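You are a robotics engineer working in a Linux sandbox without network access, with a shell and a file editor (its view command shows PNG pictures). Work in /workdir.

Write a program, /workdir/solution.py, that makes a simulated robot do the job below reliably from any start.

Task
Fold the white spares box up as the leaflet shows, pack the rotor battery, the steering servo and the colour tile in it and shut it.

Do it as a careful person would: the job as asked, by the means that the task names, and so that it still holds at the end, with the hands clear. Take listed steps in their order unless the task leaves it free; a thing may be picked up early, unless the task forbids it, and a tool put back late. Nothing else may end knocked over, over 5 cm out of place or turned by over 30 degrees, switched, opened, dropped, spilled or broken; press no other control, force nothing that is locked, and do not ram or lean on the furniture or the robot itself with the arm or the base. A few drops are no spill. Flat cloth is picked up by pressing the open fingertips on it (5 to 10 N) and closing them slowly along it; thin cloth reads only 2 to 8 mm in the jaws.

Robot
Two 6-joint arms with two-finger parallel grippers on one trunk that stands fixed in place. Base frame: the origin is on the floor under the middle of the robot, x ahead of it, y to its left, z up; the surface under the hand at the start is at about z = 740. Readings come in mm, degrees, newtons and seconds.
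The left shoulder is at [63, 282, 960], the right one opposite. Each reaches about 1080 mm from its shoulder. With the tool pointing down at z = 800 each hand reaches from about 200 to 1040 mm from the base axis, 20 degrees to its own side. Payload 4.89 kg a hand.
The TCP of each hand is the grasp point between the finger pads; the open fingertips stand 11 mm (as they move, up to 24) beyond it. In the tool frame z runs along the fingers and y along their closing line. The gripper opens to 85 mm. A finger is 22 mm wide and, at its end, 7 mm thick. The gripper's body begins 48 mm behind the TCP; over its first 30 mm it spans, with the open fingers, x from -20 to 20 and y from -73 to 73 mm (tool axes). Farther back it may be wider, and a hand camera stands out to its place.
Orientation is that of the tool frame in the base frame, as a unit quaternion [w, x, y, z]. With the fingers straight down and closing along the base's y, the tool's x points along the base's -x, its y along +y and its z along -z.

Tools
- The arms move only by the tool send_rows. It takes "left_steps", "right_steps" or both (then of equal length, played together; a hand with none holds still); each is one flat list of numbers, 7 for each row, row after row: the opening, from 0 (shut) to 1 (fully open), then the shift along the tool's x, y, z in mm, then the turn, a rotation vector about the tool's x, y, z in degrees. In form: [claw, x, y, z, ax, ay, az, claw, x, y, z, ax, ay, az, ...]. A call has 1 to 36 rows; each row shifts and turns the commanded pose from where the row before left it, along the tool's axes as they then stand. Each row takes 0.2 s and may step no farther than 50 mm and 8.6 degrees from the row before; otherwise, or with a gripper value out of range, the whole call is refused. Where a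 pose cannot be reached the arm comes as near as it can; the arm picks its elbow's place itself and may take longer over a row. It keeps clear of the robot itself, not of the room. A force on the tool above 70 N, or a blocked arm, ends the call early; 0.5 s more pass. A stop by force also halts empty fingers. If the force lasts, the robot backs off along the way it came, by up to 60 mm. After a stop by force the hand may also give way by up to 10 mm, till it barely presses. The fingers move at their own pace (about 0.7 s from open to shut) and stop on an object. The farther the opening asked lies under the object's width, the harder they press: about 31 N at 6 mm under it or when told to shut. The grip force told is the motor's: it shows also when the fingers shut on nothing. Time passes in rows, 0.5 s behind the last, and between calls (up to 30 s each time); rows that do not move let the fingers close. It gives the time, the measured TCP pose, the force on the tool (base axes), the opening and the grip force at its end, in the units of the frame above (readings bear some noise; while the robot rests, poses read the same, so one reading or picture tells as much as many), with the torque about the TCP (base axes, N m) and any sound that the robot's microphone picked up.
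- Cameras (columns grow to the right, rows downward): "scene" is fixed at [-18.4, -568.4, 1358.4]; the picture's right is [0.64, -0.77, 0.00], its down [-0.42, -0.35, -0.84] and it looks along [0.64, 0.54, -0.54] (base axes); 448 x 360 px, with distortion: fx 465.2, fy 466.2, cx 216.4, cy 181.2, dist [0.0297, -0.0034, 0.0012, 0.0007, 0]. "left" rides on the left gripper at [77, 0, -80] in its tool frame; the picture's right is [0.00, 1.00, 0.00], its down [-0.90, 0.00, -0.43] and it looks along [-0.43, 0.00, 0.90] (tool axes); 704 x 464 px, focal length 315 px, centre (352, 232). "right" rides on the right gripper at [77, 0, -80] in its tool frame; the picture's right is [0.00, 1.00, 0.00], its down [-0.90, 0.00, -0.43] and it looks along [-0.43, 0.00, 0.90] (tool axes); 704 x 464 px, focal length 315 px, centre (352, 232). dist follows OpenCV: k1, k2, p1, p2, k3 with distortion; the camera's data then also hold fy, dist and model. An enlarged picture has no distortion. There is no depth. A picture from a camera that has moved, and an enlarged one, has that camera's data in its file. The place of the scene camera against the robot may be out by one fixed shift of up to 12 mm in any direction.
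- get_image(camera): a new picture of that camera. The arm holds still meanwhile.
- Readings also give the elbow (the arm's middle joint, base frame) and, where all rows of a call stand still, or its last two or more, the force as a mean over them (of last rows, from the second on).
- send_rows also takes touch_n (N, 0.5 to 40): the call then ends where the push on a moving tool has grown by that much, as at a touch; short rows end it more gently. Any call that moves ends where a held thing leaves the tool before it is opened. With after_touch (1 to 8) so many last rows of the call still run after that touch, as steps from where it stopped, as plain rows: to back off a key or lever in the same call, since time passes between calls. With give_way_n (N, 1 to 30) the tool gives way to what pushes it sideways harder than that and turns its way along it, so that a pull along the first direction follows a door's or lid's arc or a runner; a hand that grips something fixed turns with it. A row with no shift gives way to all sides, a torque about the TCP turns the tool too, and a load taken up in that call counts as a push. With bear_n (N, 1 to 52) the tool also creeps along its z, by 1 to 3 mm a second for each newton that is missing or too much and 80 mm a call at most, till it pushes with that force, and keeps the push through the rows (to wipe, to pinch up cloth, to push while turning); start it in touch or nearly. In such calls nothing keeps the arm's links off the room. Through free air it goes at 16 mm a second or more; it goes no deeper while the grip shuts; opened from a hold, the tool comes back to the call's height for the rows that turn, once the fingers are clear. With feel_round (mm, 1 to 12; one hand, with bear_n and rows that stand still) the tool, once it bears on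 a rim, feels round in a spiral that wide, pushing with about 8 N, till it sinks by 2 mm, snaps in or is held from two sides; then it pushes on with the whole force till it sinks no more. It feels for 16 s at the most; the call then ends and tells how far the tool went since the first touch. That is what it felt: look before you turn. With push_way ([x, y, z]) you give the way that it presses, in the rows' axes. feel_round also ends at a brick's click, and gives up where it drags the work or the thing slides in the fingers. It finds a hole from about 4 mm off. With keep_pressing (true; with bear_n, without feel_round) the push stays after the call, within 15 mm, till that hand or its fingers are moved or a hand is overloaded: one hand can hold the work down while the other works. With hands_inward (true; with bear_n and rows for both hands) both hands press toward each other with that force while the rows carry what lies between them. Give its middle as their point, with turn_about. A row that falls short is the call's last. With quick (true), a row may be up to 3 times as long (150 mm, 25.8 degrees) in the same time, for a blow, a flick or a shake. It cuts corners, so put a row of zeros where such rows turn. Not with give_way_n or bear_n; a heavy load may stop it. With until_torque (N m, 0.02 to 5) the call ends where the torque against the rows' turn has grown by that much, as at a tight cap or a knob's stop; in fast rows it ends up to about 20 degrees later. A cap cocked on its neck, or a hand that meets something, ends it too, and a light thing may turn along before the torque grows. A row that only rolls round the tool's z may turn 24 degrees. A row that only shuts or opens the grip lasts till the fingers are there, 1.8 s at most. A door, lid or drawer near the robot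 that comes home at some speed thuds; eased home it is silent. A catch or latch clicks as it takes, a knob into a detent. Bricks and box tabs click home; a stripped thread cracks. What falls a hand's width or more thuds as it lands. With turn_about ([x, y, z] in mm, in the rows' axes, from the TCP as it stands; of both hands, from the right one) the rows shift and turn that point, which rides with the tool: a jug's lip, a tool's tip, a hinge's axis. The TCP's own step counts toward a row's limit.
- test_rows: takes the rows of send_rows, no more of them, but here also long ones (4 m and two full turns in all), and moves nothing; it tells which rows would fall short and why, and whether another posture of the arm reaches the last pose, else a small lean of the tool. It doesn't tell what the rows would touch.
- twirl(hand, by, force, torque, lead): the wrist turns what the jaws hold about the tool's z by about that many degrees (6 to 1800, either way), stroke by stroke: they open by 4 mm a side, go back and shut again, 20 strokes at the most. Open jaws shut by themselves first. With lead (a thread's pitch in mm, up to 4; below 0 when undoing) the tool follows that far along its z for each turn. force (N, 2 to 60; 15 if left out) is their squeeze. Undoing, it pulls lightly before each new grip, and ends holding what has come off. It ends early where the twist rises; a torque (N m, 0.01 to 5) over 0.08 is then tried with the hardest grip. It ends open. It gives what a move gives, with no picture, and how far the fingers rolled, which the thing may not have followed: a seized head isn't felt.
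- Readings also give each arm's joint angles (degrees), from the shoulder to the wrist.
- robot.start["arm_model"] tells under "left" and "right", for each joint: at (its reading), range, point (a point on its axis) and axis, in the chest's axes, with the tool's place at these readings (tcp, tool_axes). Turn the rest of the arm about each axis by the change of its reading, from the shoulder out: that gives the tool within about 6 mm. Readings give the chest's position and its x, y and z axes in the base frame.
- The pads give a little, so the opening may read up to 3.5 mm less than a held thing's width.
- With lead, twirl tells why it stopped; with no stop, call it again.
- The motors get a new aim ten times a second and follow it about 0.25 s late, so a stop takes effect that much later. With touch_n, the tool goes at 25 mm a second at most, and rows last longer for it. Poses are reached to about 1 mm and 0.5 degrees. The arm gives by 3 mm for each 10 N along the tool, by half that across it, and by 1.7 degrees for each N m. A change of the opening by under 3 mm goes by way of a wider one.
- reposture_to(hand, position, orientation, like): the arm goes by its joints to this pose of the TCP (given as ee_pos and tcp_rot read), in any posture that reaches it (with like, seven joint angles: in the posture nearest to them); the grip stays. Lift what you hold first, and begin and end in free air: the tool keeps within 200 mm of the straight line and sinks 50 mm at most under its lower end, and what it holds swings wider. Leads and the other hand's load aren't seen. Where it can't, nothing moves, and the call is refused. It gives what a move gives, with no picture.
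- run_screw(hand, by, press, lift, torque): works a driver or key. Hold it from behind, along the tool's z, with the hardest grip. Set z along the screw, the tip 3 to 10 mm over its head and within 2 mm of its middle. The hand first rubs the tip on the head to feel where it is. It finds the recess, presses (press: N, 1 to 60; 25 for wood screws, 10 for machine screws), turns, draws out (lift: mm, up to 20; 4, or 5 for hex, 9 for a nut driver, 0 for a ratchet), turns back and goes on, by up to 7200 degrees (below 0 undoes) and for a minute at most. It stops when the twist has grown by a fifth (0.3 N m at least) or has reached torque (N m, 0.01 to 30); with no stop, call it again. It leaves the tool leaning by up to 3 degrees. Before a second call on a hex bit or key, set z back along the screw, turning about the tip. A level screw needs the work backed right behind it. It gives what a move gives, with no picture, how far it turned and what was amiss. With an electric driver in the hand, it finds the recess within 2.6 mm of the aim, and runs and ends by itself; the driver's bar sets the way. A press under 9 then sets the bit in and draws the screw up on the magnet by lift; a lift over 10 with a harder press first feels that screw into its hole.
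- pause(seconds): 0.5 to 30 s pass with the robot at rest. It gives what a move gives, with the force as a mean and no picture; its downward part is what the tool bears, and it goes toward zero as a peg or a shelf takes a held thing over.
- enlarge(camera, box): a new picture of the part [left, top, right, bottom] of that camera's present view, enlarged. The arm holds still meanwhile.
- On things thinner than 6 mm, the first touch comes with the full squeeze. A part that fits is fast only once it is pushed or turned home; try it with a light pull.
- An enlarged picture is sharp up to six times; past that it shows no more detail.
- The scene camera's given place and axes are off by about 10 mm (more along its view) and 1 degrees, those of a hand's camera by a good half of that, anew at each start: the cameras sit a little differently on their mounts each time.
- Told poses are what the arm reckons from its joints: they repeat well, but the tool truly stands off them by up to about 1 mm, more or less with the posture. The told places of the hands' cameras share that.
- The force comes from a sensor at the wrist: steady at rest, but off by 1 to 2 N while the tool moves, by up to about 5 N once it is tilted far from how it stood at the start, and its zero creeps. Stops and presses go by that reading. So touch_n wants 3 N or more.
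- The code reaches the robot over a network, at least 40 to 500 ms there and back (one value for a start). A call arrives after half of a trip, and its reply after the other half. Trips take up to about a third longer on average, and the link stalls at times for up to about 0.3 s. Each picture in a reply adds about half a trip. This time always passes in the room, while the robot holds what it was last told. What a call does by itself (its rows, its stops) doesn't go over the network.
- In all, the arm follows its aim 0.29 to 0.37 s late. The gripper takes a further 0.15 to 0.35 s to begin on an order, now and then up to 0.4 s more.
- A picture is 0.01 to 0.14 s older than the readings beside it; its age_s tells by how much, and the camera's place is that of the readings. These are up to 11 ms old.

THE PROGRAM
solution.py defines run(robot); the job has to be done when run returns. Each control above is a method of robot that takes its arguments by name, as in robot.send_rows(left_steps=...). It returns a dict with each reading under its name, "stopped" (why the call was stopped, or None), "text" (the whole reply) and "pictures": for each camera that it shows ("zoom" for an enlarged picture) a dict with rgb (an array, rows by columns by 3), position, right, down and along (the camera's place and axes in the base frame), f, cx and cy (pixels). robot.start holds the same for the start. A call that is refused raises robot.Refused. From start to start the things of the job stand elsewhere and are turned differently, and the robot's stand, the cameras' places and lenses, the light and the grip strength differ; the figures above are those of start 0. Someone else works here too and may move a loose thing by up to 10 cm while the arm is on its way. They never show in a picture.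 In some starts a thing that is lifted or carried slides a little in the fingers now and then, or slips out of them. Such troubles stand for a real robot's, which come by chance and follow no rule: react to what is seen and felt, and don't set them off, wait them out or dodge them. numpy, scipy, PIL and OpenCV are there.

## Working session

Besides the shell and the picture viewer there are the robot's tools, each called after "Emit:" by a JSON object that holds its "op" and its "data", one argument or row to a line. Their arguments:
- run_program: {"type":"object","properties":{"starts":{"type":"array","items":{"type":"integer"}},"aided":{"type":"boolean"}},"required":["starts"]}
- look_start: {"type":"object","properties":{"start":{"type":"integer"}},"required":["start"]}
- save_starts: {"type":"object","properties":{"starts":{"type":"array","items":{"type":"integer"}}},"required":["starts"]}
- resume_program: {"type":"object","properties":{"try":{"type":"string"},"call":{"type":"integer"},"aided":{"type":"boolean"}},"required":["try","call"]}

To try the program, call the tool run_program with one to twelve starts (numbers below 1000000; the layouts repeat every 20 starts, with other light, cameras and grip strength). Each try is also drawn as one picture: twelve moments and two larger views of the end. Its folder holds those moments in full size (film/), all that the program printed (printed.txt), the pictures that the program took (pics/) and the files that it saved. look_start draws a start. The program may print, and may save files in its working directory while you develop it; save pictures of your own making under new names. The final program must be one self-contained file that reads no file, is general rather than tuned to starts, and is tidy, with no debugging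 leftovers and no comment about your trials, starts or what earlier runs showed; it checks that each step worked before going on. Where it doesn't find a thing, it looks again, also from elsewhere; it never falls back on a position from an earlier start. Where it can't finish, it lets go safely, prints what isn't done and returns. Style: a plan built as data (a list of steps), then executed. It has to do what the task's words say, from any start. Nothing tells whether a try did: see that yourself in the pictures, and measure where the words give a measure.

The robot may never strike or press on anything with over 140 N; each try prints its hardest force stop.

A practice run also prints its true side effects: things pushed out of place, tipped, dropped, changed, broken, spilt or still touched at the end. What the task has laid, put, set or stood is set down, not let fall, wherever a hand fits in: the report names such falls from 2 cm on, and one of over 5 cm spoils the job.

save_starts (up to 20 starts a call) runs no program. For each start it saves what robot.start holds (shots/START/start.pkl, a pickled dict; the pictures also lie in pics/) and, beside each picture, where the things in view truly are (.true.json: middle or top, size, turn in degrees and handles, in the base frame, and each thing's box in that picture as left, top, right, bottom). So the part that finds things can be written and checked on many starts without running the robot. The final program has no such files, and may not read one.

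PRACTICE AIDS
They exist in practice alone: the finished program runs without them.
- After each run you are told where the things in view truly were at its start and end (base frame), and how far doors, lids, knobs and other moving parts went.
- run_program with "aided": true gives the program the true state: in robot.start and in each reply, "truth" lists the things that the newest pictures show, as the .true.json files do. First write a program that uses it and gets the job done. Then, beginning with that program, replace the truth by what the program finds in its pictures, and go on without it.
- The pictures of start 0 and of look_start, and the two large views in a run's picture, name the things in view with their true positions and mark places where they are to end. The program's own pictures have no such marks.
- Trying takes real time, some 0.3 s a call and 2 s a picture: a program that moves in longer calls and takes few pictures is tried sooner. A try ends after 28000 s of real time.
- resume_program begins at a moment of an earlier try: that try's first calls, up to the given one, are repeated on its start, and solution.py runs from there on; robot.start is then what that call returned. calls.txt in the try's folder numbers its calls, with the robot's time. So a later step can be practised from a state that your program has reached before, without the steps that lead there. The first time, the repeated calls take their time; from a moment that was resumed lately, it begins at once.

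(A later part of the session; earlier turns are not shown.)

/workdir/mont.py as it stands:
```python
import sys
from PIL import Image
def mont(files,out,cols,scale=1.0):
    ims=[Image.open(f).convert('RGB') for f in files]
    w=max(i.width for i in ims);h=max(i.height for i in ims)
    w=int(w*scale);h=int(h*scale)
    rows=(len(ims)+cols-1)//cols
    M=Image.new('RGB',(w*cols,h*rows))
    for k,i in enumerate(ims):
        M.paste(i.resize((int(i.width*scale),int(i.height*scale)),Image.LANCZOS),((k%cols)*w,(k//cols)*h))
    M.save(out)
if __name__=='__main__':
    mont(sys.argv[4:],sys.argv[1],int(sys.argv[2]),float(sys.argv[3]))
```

```bash
cd /workdir; grep -n "angle" runs/036_start20/log.txt runs/036_start29/log.txt runs/036_start30/log.txt | cut -c14-60 | tr '\n' ';'; ls runs/036_start20/pics | grep png | tail -38| tr '\n' ' '; p=runs/036_start30/pics; python3 mont.py v/m.png 2 0.95 $p/226_right.png $p/255_right.png $p/374_left.png $p/318_right.png
```

```text
t20/log.txt:50:  angle 93.0;t20/log.txt:66:  angle 96.0;t20/log.txt:76:  angle 83.0;t20/log.txt:86:  angle 81.0;t20/log.txt:104:  angle 81.0;t20/log.txt:114:  angle 82.0;t20/log.txt:185:  angle 48.0;t20/log.txt:203:  angle None;t20/log.txt:230:  angle 53.0;t20/log.txt:247:  angle 101.0;t20/log.txt:261:  angle 0.0;t20/log.txt:278:  angle 46.0;t20/log.txt:336:  angle 10.5;t20/log.txt:351:  angle None;t20/log.txt:359:  angle 88.0;t29/log.txt:61:  angle 92.0;t29/log.txt:80:  angle 99.0;t29/log.txt:90:  angle 82.0;t29/log.txt:100:  angle 82.0;t29/log.txt:118:  angle 83.0;t29/log.txt:128:  angle 83.0;t29/log.txt:198:  angle 48.0;t29/log.txt:215:  angle 54.0;t29/log.txt:232:  angle 102.0;t29/log.txt:246:  angle -5.0;t29/log.txt:263:  angle 45.5;t29/log.txt:321:  angle 10.5;t29/log.txt:336:  angle None;t29/log.txt:344: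  angle 89.0;t30/log.txt:62:  angle 93.0;t30/log.txt:78:  angle 98.0;t30/log.txt:88:  angle 82.0;t30/log.txt:98:  angle 83.0;t30/log.txt:116:  angle 82.0;t30/log.txt:126:  angle 82.0;t30/log.txt:197:  angle None;t30/log.txt:226:  angle 51.0;t30/log.txt:243:  angle 54.0;t30/log.txt:261:  angle 103.0;t30/log.txt:275:  angle -5.0;t30/log.txt:292:  angle 46.5;t30/log.txt:350:  angle None;t30/log.txt:362:  angle None;098_right.png 105_right.png 110_left.png 117_left.png 124_left.png 127_left.png 134_left.png 136_left.png 151_left.png 182_left.png 186_right.png 193_right.png 209_right.png 211_right.png 226_right.png 231_right.png 238_right.png 253_right.png 255_right.png 270_right.png 275_right.png 281_right.png 299_right.png 305_left.png 308_left.png 310_left.png 319_left.png 321_left.png 323_left.png 326_left.png 335_left.png 337_left.png 340_right.png 342_right.png 353_left.png 355_left.png 370_left.png 379_right.png 
```

View /workdir/v/m.png

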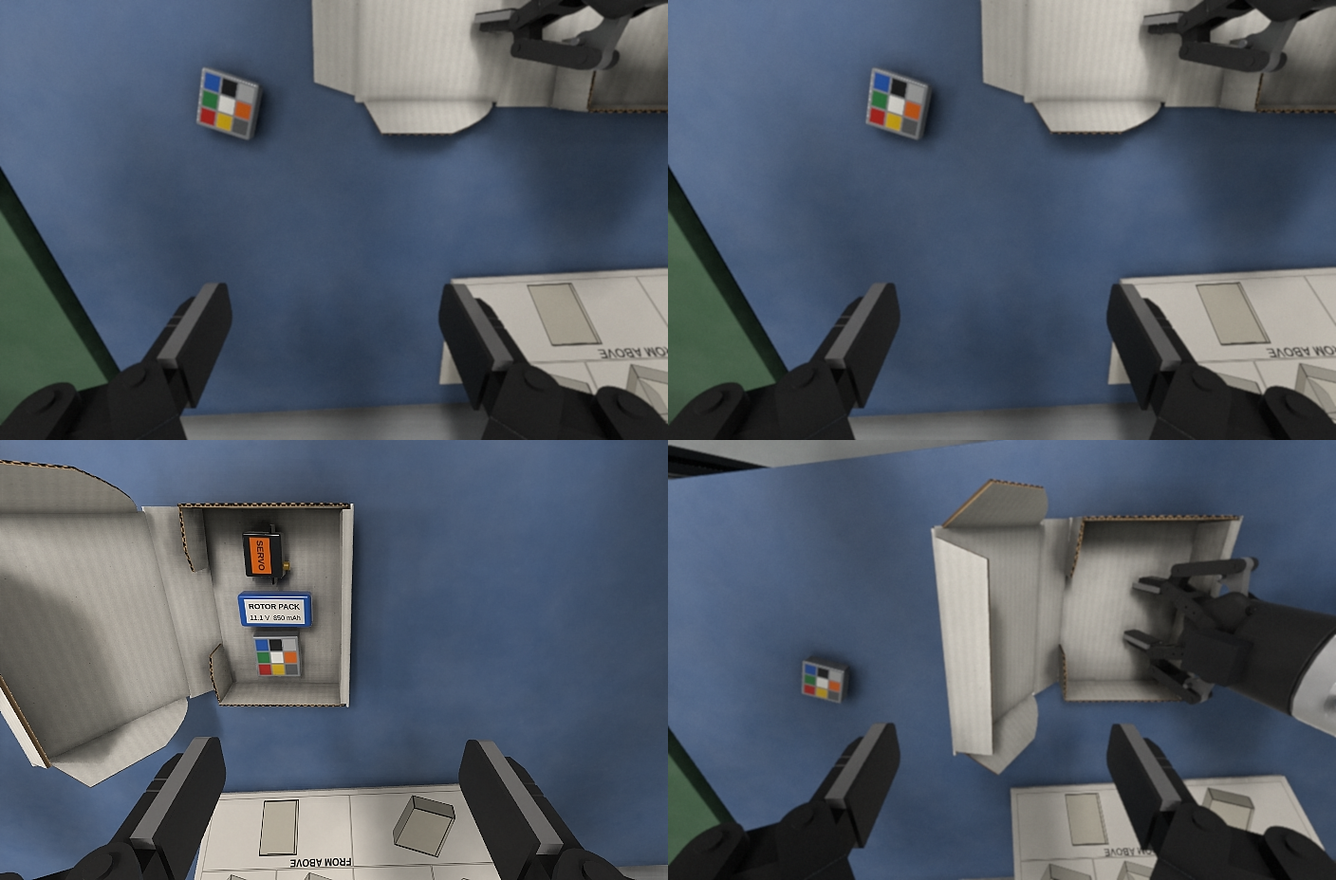

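```bash
cd /workdir; python3 - <<'E'
import cv2,numpy as np
a=[cv2.imread(f'runs/036_start30/pics/{n}_right.png')[80:170,360:540] for n in (226,255)]
b=[cv2.imread(f'runs/036_start20/pics/{n}_right.png')[60:150,340:520] for n in (226,253)]
c=[cv2.imread(f'runs/036_start20/pics/{n}_right.png')[60:150,340:520] for n in (209,209)]
cv2.imwrite('v/m.png',cv2.resize(np.vstack([np.hstack(a),np.hstack(b)]),None,fx=3.5,fy=3.5,interpolation=cv2.INTER_CUBIC))
E
cat runs/036_start30/pics/226_right.json; echo; cat runs/036_start30/pics/255_right.json; sed -n 186,232p runs/036_start20/log.txt | grep -E "angle|RW|LW"
```

```text
{"position": [609.6, -268.1, 1039.2], "right": [0.0953, 0.9954, -0.0027], "down": [0.8983, -0.0849, 0.4312], "along": [0.429, -0.0435, -0.9023], "f": 315.1, "cx": 352.0, "cy": 232.0, "age_s": 0.033}
{"position": [610.3, -270.0, 1040.0], "right": [0.0951, 0.9954, -0.0009], "down": [0.8994, -0.0855, 0.4286], "along": [0.4266, -0.0417, -0.9035], "f": 315.1, "cx": 352.0, "cy": 232.0, "age_s": 0.022}  #183 t=362 RW=28 |r [-135.7 -203.6   18. ] F[-15.4  -3.9   1.8] o0 
  #184 t=364 RW=8 |r [-148.  -202.9   -0. ] F[0.2 0.2 0.2] o0 
  #185 t=368 RW=19 |r [-101.5 -203.    30.3] F[ 0.1 -0.3 -0.7] o0 
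  angle None
  #208 t=405 RW=47 |r [-130.  -203.6   18.5] F[-3.6 -0.  -2.3] o0 
  #209 t=407 RW=22 |r [-145.9 -203.4    0.3] F[ 0.4 -0.9 -0.1] o0 
  #210 t=411 RW=98 |r [ -99.8 -203.3   31.6] F[-3.2 -0.9  1.4] o0 
  #212 t=416 RW=52 |r [-117.3 -203.4  109.6] F[ 0.7 -0.2 -0.3] o0 
  angle 53.0
```

View /workdir/v/m.png

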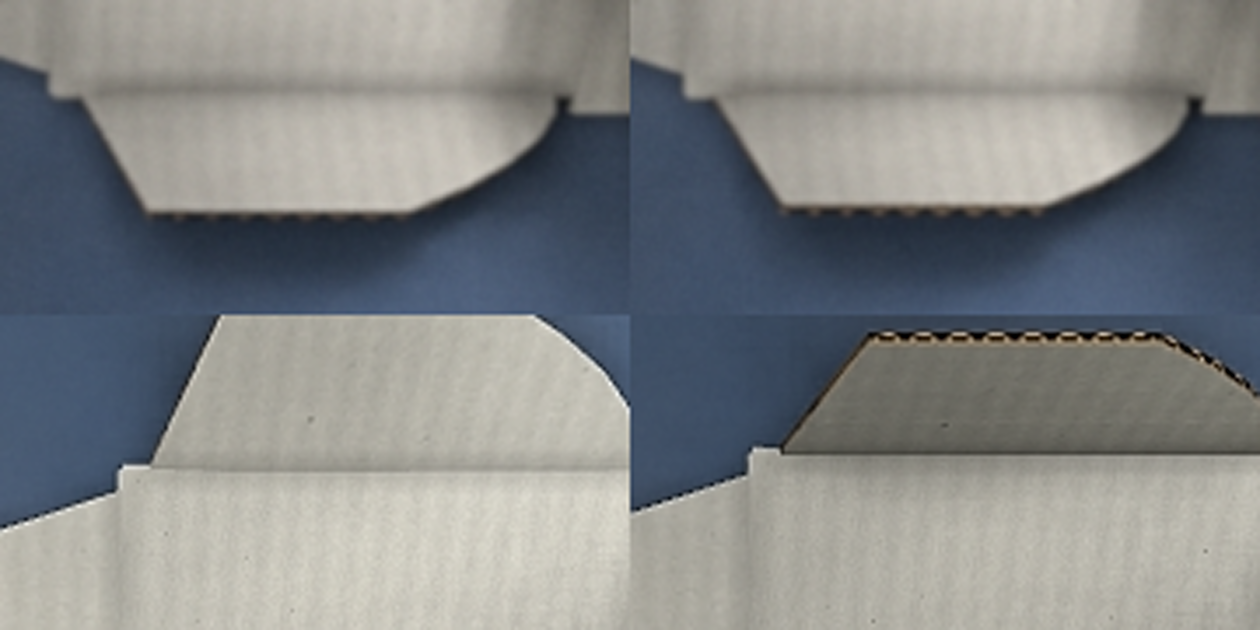

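```bash
cd /workdir; cut -c1-118 runs/036_start20/log.txt | sed -n '12,260p' | grep -v "^  spare" | sed 's/stopped in row/STOP/; s/the force on the tool changed.*//; s/  */ /g'
```

```text
== 1 make room round the blank (after call 19)
 plan box482.6,29.5,23.0 err[-0.3 0.7 0. ] -> 496,34,4 [] {'rotor battery': array([167.5, 224.4]), 'steering servo'
 #20 t=37 |l [ -0.5 109.8 199.8] F[-0. 0.2 -0.6] o26 |r [ 0.1 -205.2 200.4] F[-0.4 -0.8 0.3] o26 
 #21 t=38 |l [ 0.1 110. 28.5] F[0.5 0.4 0.3] o26 
 #22 t=40 |l [ 0.2 110.2 7.9] F[ 0.2 -0.4 0.1] o26 
 #23 t=42 |l [ 0.1 110. 2.6] F[-0.4 0.4 0.1] o26 STOP 6 (left hand): 
 #24 t=44 |r [ 0.5 -205.2 28. ] F[-0.6 -0.6 0.6] o26 
 #25 t=46 |r [ 0.4 -204.9 8.1] F[-0.1 -0.3 0.6] o26 
 #26 t=48 |r [ 0.2 -205. 2.8] F[-0.2 0.6 -0.1] o26 STOP 6 (right hand): the force on the tool chang
 #27 t=53 |l [ -0.8 109.8 2.3] F[-5.6 0. 9.9] o26 |r [ 1. -205.1 2.5] F[3.5 0.5 6. ] o26 
 #28 t=54 |l [ -0.3 110.2 109.5] F[-0.2 0.3 -0.8] o26 |r [ -0.7 -205.2 110.3] F[-0.7 -0.3 -0.1] o26 
 #29 t=56 |l [-40.2 329.4 269.7] F[-0.5 0.1 -0.6] o85 
 #30 t=58 |r [-13.1 -89.9 259.3] F[-0.2 -0.1 0.6] o85 
 look 7.2 box494.2,32.9,10.8 err[-0.2 0.1 0.2] 
 plan box494.2,32.9,10.8 err[-0.2 0.1 0.2] -> 494,33,11 [] {'rotor battery': array([104.3, 253.4]), 'steering servo
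== 2 fold the far side up (after call 31)
 #32 t=60 |r [ -12.5 -129.9 209.1] F[-0.6 -0.1 0.4] o85 
 look 0.4 box494.5,32.6,10.8 err[-0.5 0.5 0.2] 
 #34 t=63 |l [-0.4 30.1 62. ] F[ 0.3 -1.7 0.5] o51 
 #35 t=66 |l [ 0.1 29.9 12.9] F[ 0.1 -0.9 0.3] o51 
 #36 t=68 |l [ 0.1 29.9 6.6] F[-0.4 -1.4 1.1] o51 STOP 7 (left hand): 
 #37 t=70 |l [ 0.6 29.9 5.9] F[-2.4 1.1 32.3] o54 
 #38 t=71 |r [ -14.1 -130. 209.1] F[-0.4 0.3 0.2] o85 
 look 0.3 box494.7,32.8,10.9 err[-0.6 0.3 0.1] 
 #40 t=74 |r [157.8 -25. 29. ] F[-0.5 -0. 0.3] o0 
 #41 t=76 |r [157.3 -25.3 4.8] F[-0.1 0.1 0.9] o0 
 #42 t=78 |r [156.9 -25.6 -0.2] F[ 0. -0.5 -0.2] o0 STOP 7 (right hand): 
 #43 t=79 |r [153.9 -25.4 -0.3] F[5. 0.1 1.2] o0 
 #44 t=80 |r [153.8 -25.4 0.1] F[13.3 1.1 0.3] o0 
 #45 t=81 |r [153.3 -26. 0.8] F[14.8 1.6 0. ] o0 
 #46 t=84 LS=30 |r [147. -26.2 23.4] F[12.1 -1.4 1.5] o0 
 #47 t=87 LS=9 |r [159.7 -25. 0.8] F[-0.6 -0.6 0.1] o0 
 #48 t=93 LS=147 LF=-28 LB=-28 |r [ 77. -24.9 20.9] F[ 3.2 -1.5 26. ] o0 
 #49 t=98 LS=159 LF=-73 LB=-73 |l [ 0. 29.3 5.8] F[-3.7 0.3 34.5] o54 |r [ 74. -24.7 14.4] F[-2.2 -0.8 13.7] o0 
 #50 t=103 LS=92 LF=-40 LB=-40 |r [128.2 -24.3 110.3] F[-0.4 0.1 -0.2] o0 
 #51 t=105 |r [ 159.8 -128.8 209.2] F[ 0. -0.4 -0.9] o85 
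 angle 93.0
== 3 fold the near side up (after call 52)
 #53 t=107 |r [ -13.6 -130.2 209.1] F[ 1.1 0.3 -0.1] o85 
 look 1.4 box493.9,33.0,10.5 err[0.1 0. 0.5] 
 #55 t=110 |r [-158.2 -25. 27.7] F[0.3 0.4 0. ] o0 
 #56 t=112 |r [-158.1 -24.8 4.8] F[0. 0.2 0.3] o0 
 #57 t=114 |r [-158.2 -24.7 -0.2] F[0.2 0.1 0. ] o0 STOP 6 (right hand): 
 #58 t=115 |r [-154.6 -24.9 -0. ] F[-10.9 0.2 4.9] o0 
 #59 t=116 |r [-154.4 -25.1 -0. ] F[-14.7 -0.3 5.5] o0 
 #60 t=120 RS=26 |r [-148.5 -25.7 20.1] F[-11.5 -1.1 0.2] o0 
 #61 t=121 RS=7 |r [-160.1 -25. -0. ] F[-0.1 0.4 0.3] o0 
 #62 t=128 RS=151 RF=-40 RB=-40 |r [-75.6 -25. 18.5] F[-13.3 -3.1 27. ] o0 
 #63 t=133 RS=160 RF=-77 RB=-77 |l [ 1.6 29.1 6. ] F[-2. 0.2 33.6] o54 |r [-73.1 -25.1 13.8] F[-3.6 -1.6 15.6] o0
 #64 t=137 RS=93 RF=-42 RB=-42 |r [-129.2 -25.2 110.2] F[-0.2 -0.1 -0.2] o0 
 #65 t=139 |r [ -35.5 -130.3 209.6] F[-0.2 0.4 -0.3] o85 
 angle 96.0
== 4 fold the near back ear in (after call 66)
 #67 t=140 |r [ -13.8 -129.9 209.1] F[ 0.3 -0.5 -0.2] o85 
 look 2.6 box495.8,33.1,10.9 err[ 0.2 -0.1 0.1] 
 #69 t=143 |r [-140.8 -71.7 64.6] F[ 0.4 -0.1 -0.2] o0 
 #70 t=148 RS=91 RB=143 |r [-60.4 -43.2 24.2] F[-0.2 -0.7 -0.5] o0 
 #71 t=151 |l [-0.1 29.3 6. ] F[-2. -0.2 34.6] o54 |r [-60.4 -43.2 24.1] F[-0.6 -0.5 -0.9] o0 
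 #72 t=154 RS=87 RB=81 |r [-61.2 -92.8 110.8] F[-0.3 -0.3 -1. ] o0 
 #73 t=156 |r [ -13.8 -130.1 210. ] F[ 0.3 0.4 -0.6] o85 
 look 0.3 box495.5,33.1,10.9 err[ 0.4 -0.2 0.1] 
 angle 83.0
== 5 fold the far back ear in (after call 74)
 #75 t=157 |r [ -13.6 -130.1 209.8] F[ 0. 0.1 -0.9] o85 
 look 0.2 box495.7,33.1,10.9 err[ 0.3 -0.2 0.1] 
 #77 t=159 |r [139.6 -71.8 65.3] F[ 0.2 0.6 -0.1] o0 
 #78 t=164 LS=88 LB=142 |r [ 60. -42.3 25.3] F[-0.4 -0.7 -0.2] o0 
 #79 t=168 |l [-0. 29.1 6. ] F[-2. -0.5 33.9] o54 |r [ 60.1 -42.4 25.5] F[-0.5 0.1 0. ] o0 
 #80 t=171 LS=85 LB=81 |r [ 60.2 -92.4 111.1] F[-0.2 -0.1 -0.5] o0 
 #81 t=172 |r [ -12.8 -129.8 210.7] F[-0.2 0.2 -0.4] o85 
 look 0.6 box495.8,32.7,10.8 err[0.3 0.3 0.2] 
 angle 81.0
== 6 fold the far front ear in (after call 82)
 #83 t=173 |l [-0.7 29.7 17.2] F[ 0.5 -1.1 0.1] o51 STOP 3 (left hand): the held thing left the tool; the
 #84 t=175 |l [ -1.8 30.4 109. ] F[ 0. -1.4 -0.3] o51 
 #85 t=178 |l [-12.2 139.2 209. ] F[-0.1 -0.2 -1.1] o85 
 look 1.5 box495.2,33.9,10.8 err[ 0.6 -1. 0.2] 
 #87 t=182 |r [ -1. -25.2 63.1] F[ 0.4 -0.3 -0.6] o51 
 #88 t=185 |r [ -0.5 -25.2 13.7] F[ 0.2 0.6 -0.4] o51 
 #89 t=187 |r [ -0.7 -24.8 7. ] F[-0. 0.4 0.1] o51 STOP 7 (right hand): 
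 #90 t=189 |r [ 0. -24.6 5.9] F[-5.2 -0.8 33.9] o54 
 #91 t=190 |l [-13.6 140.4 209.3] F[-0.3 -0.4 -0.5] o85 
 look 0.5 box495.6,33.9,10.8 err[ 0.2 -0.9 0.2] 
 #93 t=192 |l [139.5 71.5 64.7] F[ 0.1 -0. 0. ] o0 
 #94 t=197 LS=89 LF=141 |l [59.9 42.7 24.8] F[-0.5 0.5 -0.5] o0 
 #95 t=201 |l [60. 42.7 24.9] F[-0.2 0.4 0.2] o0 |r [ -0.3 -24.6 5.9] F[-3.9 0.9 34.1] o54 
 #96 t=205 LS=86 LF=81 |l [ 60.3 92.7 109.8] F[ 0.2 -0.5 -0.4] o0 
 #97 t=206 |l [-12.2 139.6 208.9] F[ 0.6 -0.3 -0.8] o85 
 look 0.5 box495.9,33.7,10.9 err[-0.1 -0.7 0.1] 
 angle 81.0
== 7 fold the near front ear in (after call 98)
 #99 t=208 |l [-12.5 139.8 208.8] F[ 0.4 -0.2 -0.9] o85 
 look 0.4 box495.7,33.6,10.8 err[ 0.2 -0.6 0.2] 
 #101 t=210 |l [-139.7 71.1 64.5] F[-0.4 -0.5 0.2] o0 
 #102 t=216 RF=141 |l [-59.9 42.8 24.2] F[ 0.6 -0.6 -0.5] o0 
 #103 t=219 |l [-60. 42.8 24.2] F[ 1. -0.5 -0.4] o0 |r [ -0.2 -24.3 6. ] F[-4. 1.6 33.6] o54 
 #104 t=223 RF=81 |l [-58.8 92.2 110.4] F[-0.1 -0.6 -0.9] o0 
 #105 t=226 |l [-12.4 140. 209.3] F[-0.5 -0.1 -0.8] o85 
 look 0.7 box496.3,33.8,10.9 err[-0.4 -0.8 0.1] 
 angle 82.0
== 8 raise the front wall (after call 106)
 #107 t=227 |l [-12.8 139.9 209.3] F[-0.5 -0.3 -0.6] o85 
 look 0.1 box496.3,33.8,10.9 err[-0.5 -0.7 0.1] 
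 #109 t=231 |l [ -0. 184.4 28.6] F[-0.4 -0.1 -0.1] o0 
 #110 t=232 |l [ 0.2 184.4 4.7] F[-0.3 -0. -0.3] o0 
 #111 t=234 |l [ 0.3 184.5 -0.4] F[-0.3 -0.3 0. ] o0 STOP 6 (left hand): 
 #112 t=236 |l [ 0.3 180.8 -0.4] F[-0.7 11.1 3.7] o0 
 #113 t=237 |l [ 0.3 180.7 -0.3] F[ 0.3 15. 3.2] o0 
 #114 t=240 WT=46 IW=15 |l [ 0.3 155.9 43.6] F[0.1 6.1 3.3] o0 
 #115 t=242 WT=19 IW=0 |l [ 0.4 186.2 0.7] F[-0.2 0.1 -0.4] o0 
 #116 t=246 RS=84 LS=84 RF=86 LF=86 FW=66 WT=60 IW=11 |l [-0.2 70. 75.4] F[0.3 2.3 2.9] o0 
 #117 t=248 |l [-0.2 69.8 75.4] F[0.7 1.7 2.9] o0 |r [ -0.5 -24.8 5.9] F[-3.1 -1.1 32.8] o54 
 #118 t=250 RF=81 LF=81 FW=34 WT=31 IW=1 |l [ -0.8 174.8 89.8] F[-0.2 -1. -0.5] o0 
 #119 t=251 |l [ -0.8 174.8 110.7] F[-0.1 -0.1 -0.7] o0 
 #120 t=254 |l [-13.9 140. 208.8] F[ 0.4 -0.2 -1.1] o85 
== 9 roll the inner wall into its slots (after call 121)
 #122 t=256 |l [ -0.7 194.5 90.7] F[ 0.3 -0.9 -0.4] o52 
 #123 t=258 FW=40 |l [ -0.2 157.7 59.6] F[ 0.5 -0.4 -0.4] o52 
 #124 t=262 RF=87 LF=87 FW=74 WT=75 IW=10 |l [-0.4 75.5 54. ] F[-0.5 0.3 3.6] o52 
 #125 t=264 RS=88 LS=88 RF=91 LF=91 FW=81 WT=89 |l [-0.2 62.3 42.5] F[0.5 0.6 3.8] o43 
 #126 t=265 LF=89 FW=82 WT=93 IW=14 |l [-0.5 59.8 38.7] F[-3. -2.5 8.2] o39 
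 #127 t=267 WT=86 IW=33 |l [-0.2 59. 34.1] F[-0.7 -6.2 7.5] o36 
 #128 t=268 RS=90 FW=86 WT=83 IW=48 |l [-0.2 60.2 30.7] F[ 1.5 -1.8 3.2] o28 STOP 1 (left hand): the held 
 #129 t=270 LS=90 FW=88 WT=95 IW=53 |l [-0.1 61.6 25.4] F[ 1.6 -4. -0.2] o22 STOP 2 (left hand): the held 
 #130 t=271 IW=63 |l [ 0.3 63.9 24.9] F[ -1.8 -11.1 5.3] o18 
 #131 t=273 |l [ 0.5 64.1 25. ] F[ -0.8 -14.4 8.2] o18 
 #132 t=274 |l [ 0.5 64.2 25. ] F[ -0.8 -13.9 5.5] o18 
 #133 t=275 IW=65 |l [ 0.5 64.4 25.1] F[ -0.5 -13.8 4.7] o18 
 #134 t=277 WT=92 IW=55 |l [ 0. 63.8 26.6] F[-0.4 -1.7 3.4] o26 
 #135 t=278 WT=97 IW=62 |l [ 0.8 65.3 16. ] F[-0.9 -8.7 13.3] o27 
 #136 t=280 WT=88 IW=76 |l [ 1. 63.6 15.9] F[ -0.6 -12.6 11.2] o19 
 #137 t=282 WT=70 IW=86 |l [ 0.7 63.6 17.1] F[ 0.3 -2.8 -0.4] o26 
 #138 t=284 FW=90 IW=109 |l [ 0.6 68.1 13.6] F[-3.3 -1.3 20. ] o9 
 #139 t=285 WT=72 |l [ 0.7 68.1 13.5] F[-5. 0.1 27.2] o9 
 #140 t=287 WT=74 IW=106 |l [ 0.8 68. 13.2] F[-7.5 1.3 35.7] o9 
 #141 t=288 WT=78 IW=101 |l [ 0.3 70.1 9.7] F[ 0.1 -0.3 -0.5] o51 
 #142 t=290 |l [ 0.6 69.7 110.1] F[-0.3 -0.1 -0.8] o51 
 #143 t=291 |l [-0.2 68.2 62. ] F[-0.6 0.3 0.3] o0 
 #144 t=293 |l [ 0.2 68.5 54.9] F[-0.4 0.7 -0.5] o0 
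 #145 t=295 WT=81 IW=98 |l [-0.6 68.2 50.4] F[-0.4 0.1 -0.1] o0 STOP 6 (left hand): the force on the tool 
 #146 t=298 WT=90 IW=89 |l [-0. 68.1 49.5] F[-1.4 -0.5 2.7] o0 STOP 14 (left hand): the force on the tool
 #147 t=300 |l [ -0.2 68. 109.5] F[ 0.6 -0.1 -1.3] o0 
 #148 t=301 |l [-13.1 140.1 208.6] F[-0.5 -0.2 -1.1] o85 
== 10 fold the far wing up (after call 149)
 #150 t=302 |r [ -1.6 -24.1 21.4] F[-0.2 -0.4 0.6] o51 STOP 3 (right hand): the held thing left the tool
 #151 t=304 |r [ -1.8 -24.1 109.6] F[ 0.5 0.8 -1.5] o51 
 #152 t=307 |r [ -13.4 -269.7 208.4] F[ 1.1 -0.1 -0.5] o85 
 look 1.8 box496.2,32.8,11.3 err[ 1. 1. -0.3] 
 #154 t=311 |l [ -0.2 -147.9 63.1] F[ 0.3 -1.3 0. ] o51 
 #155 t=314 |l [ -0.5 -147.4 13.3] F[ 0.2 -1.3 0.4] o51 
 #156 t=316 |l [ -0.4 -147.5 6.4] F[ 0.3 -1.2 1. ] o51 STOP 8 (left hand): the force on the tool chan
 #157 t=318 |l [ 0.1 -147.5 5.7] F[-2.6 4.8 32. ] o54 
 #158 t=319 |r [ -13.4 -270.1 209.6] F[ 0.2 -0. -0.5] o85 
 look 2.3 box497.8,33.0,11.0 err[-0.6 1.2 0. ] 
 #160 t=322 |r [ 146.8 -202.6 29.1] F[ 0.3 -0.1 -0.6] o0 
 #161 t=323 |r [ 146.9 -202.6 4.5] F[-0.1 0. 0.9] o0 
 #162 t=325 |r [ 147. -203.3 -0.2] F[ 1.2 -0. 0.8] o0 STOP 7 (right hand): the force on the tool chan
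 #163 t=327 |r [ 141.5 -202.6 -0. ] F[8.7 0.7 0. ] o0 
 #164 t=328 |r [ 141.4 -202.6 0.3] F[11.9 0.6 0.1] o0 
 #165 t=329 |r [ 141.4 -202.7 0.3] F[11.9 0.6 -0.1] o0 
 #166 t=330 LW=2 |r [ 141.5 -203.1 1.2] F[15.7 0. 0.5] o0 
 #167 t=333 LW=35 |r [ 134.7 -203.6 22. ] F[13.3 -1.3 2.5] o0 
 #168 t=335 LW=12 |r [ 147.1 -202.8 -0. ] F[ 0.6 -0.3 0.7] o0 
 #169 t=340 LW=94 |r [ 101.9 -202.8 32. ] F[3.6 0.1 2.5] o0 
 #170 t=341 |l [ -0.8 -147.8 5.6] F[-3.7 1.5 34.1] o54 |r [ 101.8 -202.8 31.9] F[3.9 0.2 2.1] o0 
 #171 t=344 LW=49 |r [ 120.3 -202.4 108.6] F[0.4 0.2 0.3] o0 
 #172 t=345 |r [ 153.8 -271. 209.2] F[ 0.9 -0.3 -0.7] o85 
 angle 48.0
== 11 fold the near wing up (after call 173)
 #174 t=347 |r [ -13.4 -270.6 209.3] F[ 1.4 -1.1 -0.6] o85 
 look 0.9 box498.0,32.5,10.8 err[0. 0.5 0.2] 
 #176 t=350 |r [-146.9 -203.8 28.5] F[ 0.1 -0.2 -0.8] o0 
 #177 t=352 |r [-147.3 -204. 5.2] F[-0.4 -0.5 0. ] o0 
 #178 t=354 |r [-147.1 -203.8 -0.1] F[ 0.5 -0.3 0. ] o0 STOP 7 (right hand): the force on the tool chan
 #179 t=355 |r [-142.1 -202.7 -0. ] F[-8.3 -0.2 3.7] o0 
 #180 t=356 |r [-142.1 -202.8 -0. ] F[-11.7 0.3 5.4] o0 
 #181 t=357 |r [-142. -202.8 0.1] F[-13.1 -2.1 5.8] o0 
 #182 t=358 |r [-142. -202.8 0.1] F[-15. 0.6 6.3] o0 
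 #183 t=362 RW=28 |r [-135.7 -203.6 18. ] F[-15.4 -3.9 1.8] o0 
 #184 t=364 RW=8 |r [-148. -202.9 -0. ] F[0.2 0.2 0.2] o0 
 #185 t=368 RW=19 |r [-101.5 -203. 30.3] F[ 0.1 -0.3 -0.7] o0 
 #186 t=369 |l [ 0.4 -147.7 5.7] F[-2. 0.7 34.1] o54 |r [-101.4 -202.9 30.4] F[-0.2 -0.2 -0.7] o0 
 #187 t=371 |r [-120.7 -202.5 109.4] F[ 0.4 0.2 -0.7] o0 
 #188 t=372 |r [ -30.6 -269.8 208.8] F[ 0.5 0.3 -1.1] o85 
 angle None
fold the near wing up: it stands at None degrees
 #190 t=374 |l [ -0.6 -147.5 20.4] F[ 1.4 -1.3 -0.6] o51 STOP 3 (left hand): the held thing left the to
 #191 t=375 |l [ -1.1 -147.5 108.5] F[ 0.3 -0.9 -0.3] o51 
 #192 t=378 |l [ -0.2 -29.6 200.1] F[-0.1 0. -1.2] o51 
 #193 t=380 |r [ -14. -269.4 210.3] F[ 0.5 0.3 -1.3] o85 
 look 1.4 box497.9,32.6,11.4 err[ 1.2 0.2 -0.4] 
 #195 t=384 |l [ 0.3 -148.1 62.5] F[ 0.2 -1.1 -0.3] o51 
 #196 t=386 |l [ 0.1 -147.9 12.5] F[ 0.1 -1.2 1. ] o51 
 #197 t=388 |l [ -0.1 -147.8 6.6] F[ 0.3 -1.5 1.5] o51 STOP 7 (left hand): the force on the tool chan
 #198 t=390 |l [ 0.7 -148. 5.7] F[-2.8 1.1 32. ] o54 
 #199 t=391 |r [ -13.6 -269.5 209.7] F[ 0.6 -0. -0.6] o85 
 look 2.3 box499.4,32.6,11.0 err[-0.3 0.5 -0. ] 
 #201 t=394 |r [-147.6 -202.8 28.6] F[ 0.1 -0.2 0.5] o0 
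 #202 t=396 |r [-147.5 -203.1 4.9] F[ 0.7 -0.2 0.2] o0 
 #203 t=397 |r [-147.6 -202.7 -0.2] F[ 0.7 0.2 -0.2] o0 STOP 6 (right hand): the force on the tool chan
 #204 t=399 |r [-140.5 -203.2 -0.4] F[-3. 0.4 3.5] o0 
 #205 t=400 |r [-140.2 -203.1 -0.3] F[-10.4 -0.2 5.3] o0 
 #206 t=401 |r [-140.1 -203.1 -0.3] F[-11.1 -0.3 5.5] o0 
 #207 t=402 |r [-139.8 -203.2 -0.2] F[-14.3 0. 6.7] o0 
 #208 t=405 RW=47 |r [-130. -203.6 18.5] F[-3.6 -0. -2.3] o0 
 #209 t=407 RW=22 |r [-145.9 -203.4 0.3] F[ 0.4 -0.9 -0.1] o0 
 #210 t=411 RW=98 |r [ -99.8 -203.3 31.6] F[-3.2 -0.9 1.4] o0 
 #211 t=412 |l [ 0.4 -148. 5.6] F[-2.7 3.5 34.1] o54 |r [ -99.8 -203.3 31.6] F[-3.3 -0.4 1.4] o0 
 #212 t=416 RW=52 |r [-117.3 -203.4 109.6] F[ 0.7 -0.2 -0.3] o0 
 #213 t=417 |r [ -29.6 -270.1 208.2] F[ 0. -0.8 0. ] o85 
 angle 53.0
== 12 fold the flap up (after call 214)
 #215 t=418 |r [ -12.8 -269.8 208.1] F[-0. -0.2 0.1] o85 
 look 0.7 box499.9,32.4,11.1 err[-0.8 0.8 -0.1] 
 #217 t=422 |r [ 0.6 -306.3 27.8] F[0.8 0.5 0. ] o0 
 #218 t=424 |r [ 0.1 -306.5 4.8] F[ 0.2 -0.1 -0.2] o0 
 #219 t=426 |r [ 0.2 -306.3 -0. ] F[ 0.1 -0.4 0.1] o0 STOP 6 (right hand): the force on the tool chan
 #220 t=428 |r [ 0.6 -300.8 -0.3] F[-0.8 -6. 1.6] o0 
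 #221 t=428 |r [ 0.5 -300.7 -0.2] F[ 0.6 -11. 1.4] o0 
 #222 t=430 |r [ 0.5 -300.7 -0.2] F[ 0. -15.3 1.1] o0 
 #223 t=433 FL=31 |r [ 0.5 -295.2 19.8] F[ -0.5 -15.8 3.3] o0 
 #224 t=435 FL=10 |r [ 0.5 -306.7 0.4] F[ 0.8 -0.2 0.5] o0 
 #225 t=441 FL=168 |r [ 0.5 -233.7 8.3] F[ 0.5 -0.3 4. ] o0 
 #226 t=447 |l [ -0.2 -147.9 5.6] F[-2.1 2.4 34.2] o54 |r [ 0.5 -233.8 8. ] F[0.9 0. 3.4] o0 
 #227 t=451 FL=99 |r [ -0.5 -280. 109. ] F[ 0.2 -0.4 -0.4] o0 
 #228 t=454 |r [ 61.7 -269.7 208.6] F[-0.2 0.1 -0.2] o85 
 angle 101.0
== 13 raise the back wall (after call 229)
 #230 t=455 |l [ -1.2 -147.9 20.4] F[ 0.6 -1.1 -0.2] o51 STOP 3 (left hand): the held thing left the to
 #231 t=456 |l [ -2.1 -147.3 109.4] F[ 0.2 -1.1 -0.6] o51 
 #232 t=460 |l [ -1.3 100.9 199.3] F[ 0.2 -0. -0.2] o51 
 #233 t=461 |r [ -13.6 -140.1 249.8] F[ 0.2 -0.1 -0.4] o85 
 look 1.6 box498.3,32.5,11.1 err[ 0.7 0.3 -0.1] 
 #235 t=465 |l [ 0.1 11. 61.9] F[-0.2 -1.1 0.1] o51 
 #236 t=468 |l [ 0.3 10.9 13.3] F[ 0.1 -1.2 0.4] o51 
 #237 t=470 |l [ 0.4 11.1 7.2] F[ 0.2 -1.1 1.3] o51 STOP 8 (left hand): 
 #238 t=471 |l [ 0.9 11. 6.5] F[-3.3 -1.2 32. ] o53 
 #239 t=472 |r [ -13.8 -139.5 249.6] F[-0.1 -0.1 -0.1] o85 
 look 0.4 box498.5,32.2,11.1 err[ 0.7 0.7 -0.1] 
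```

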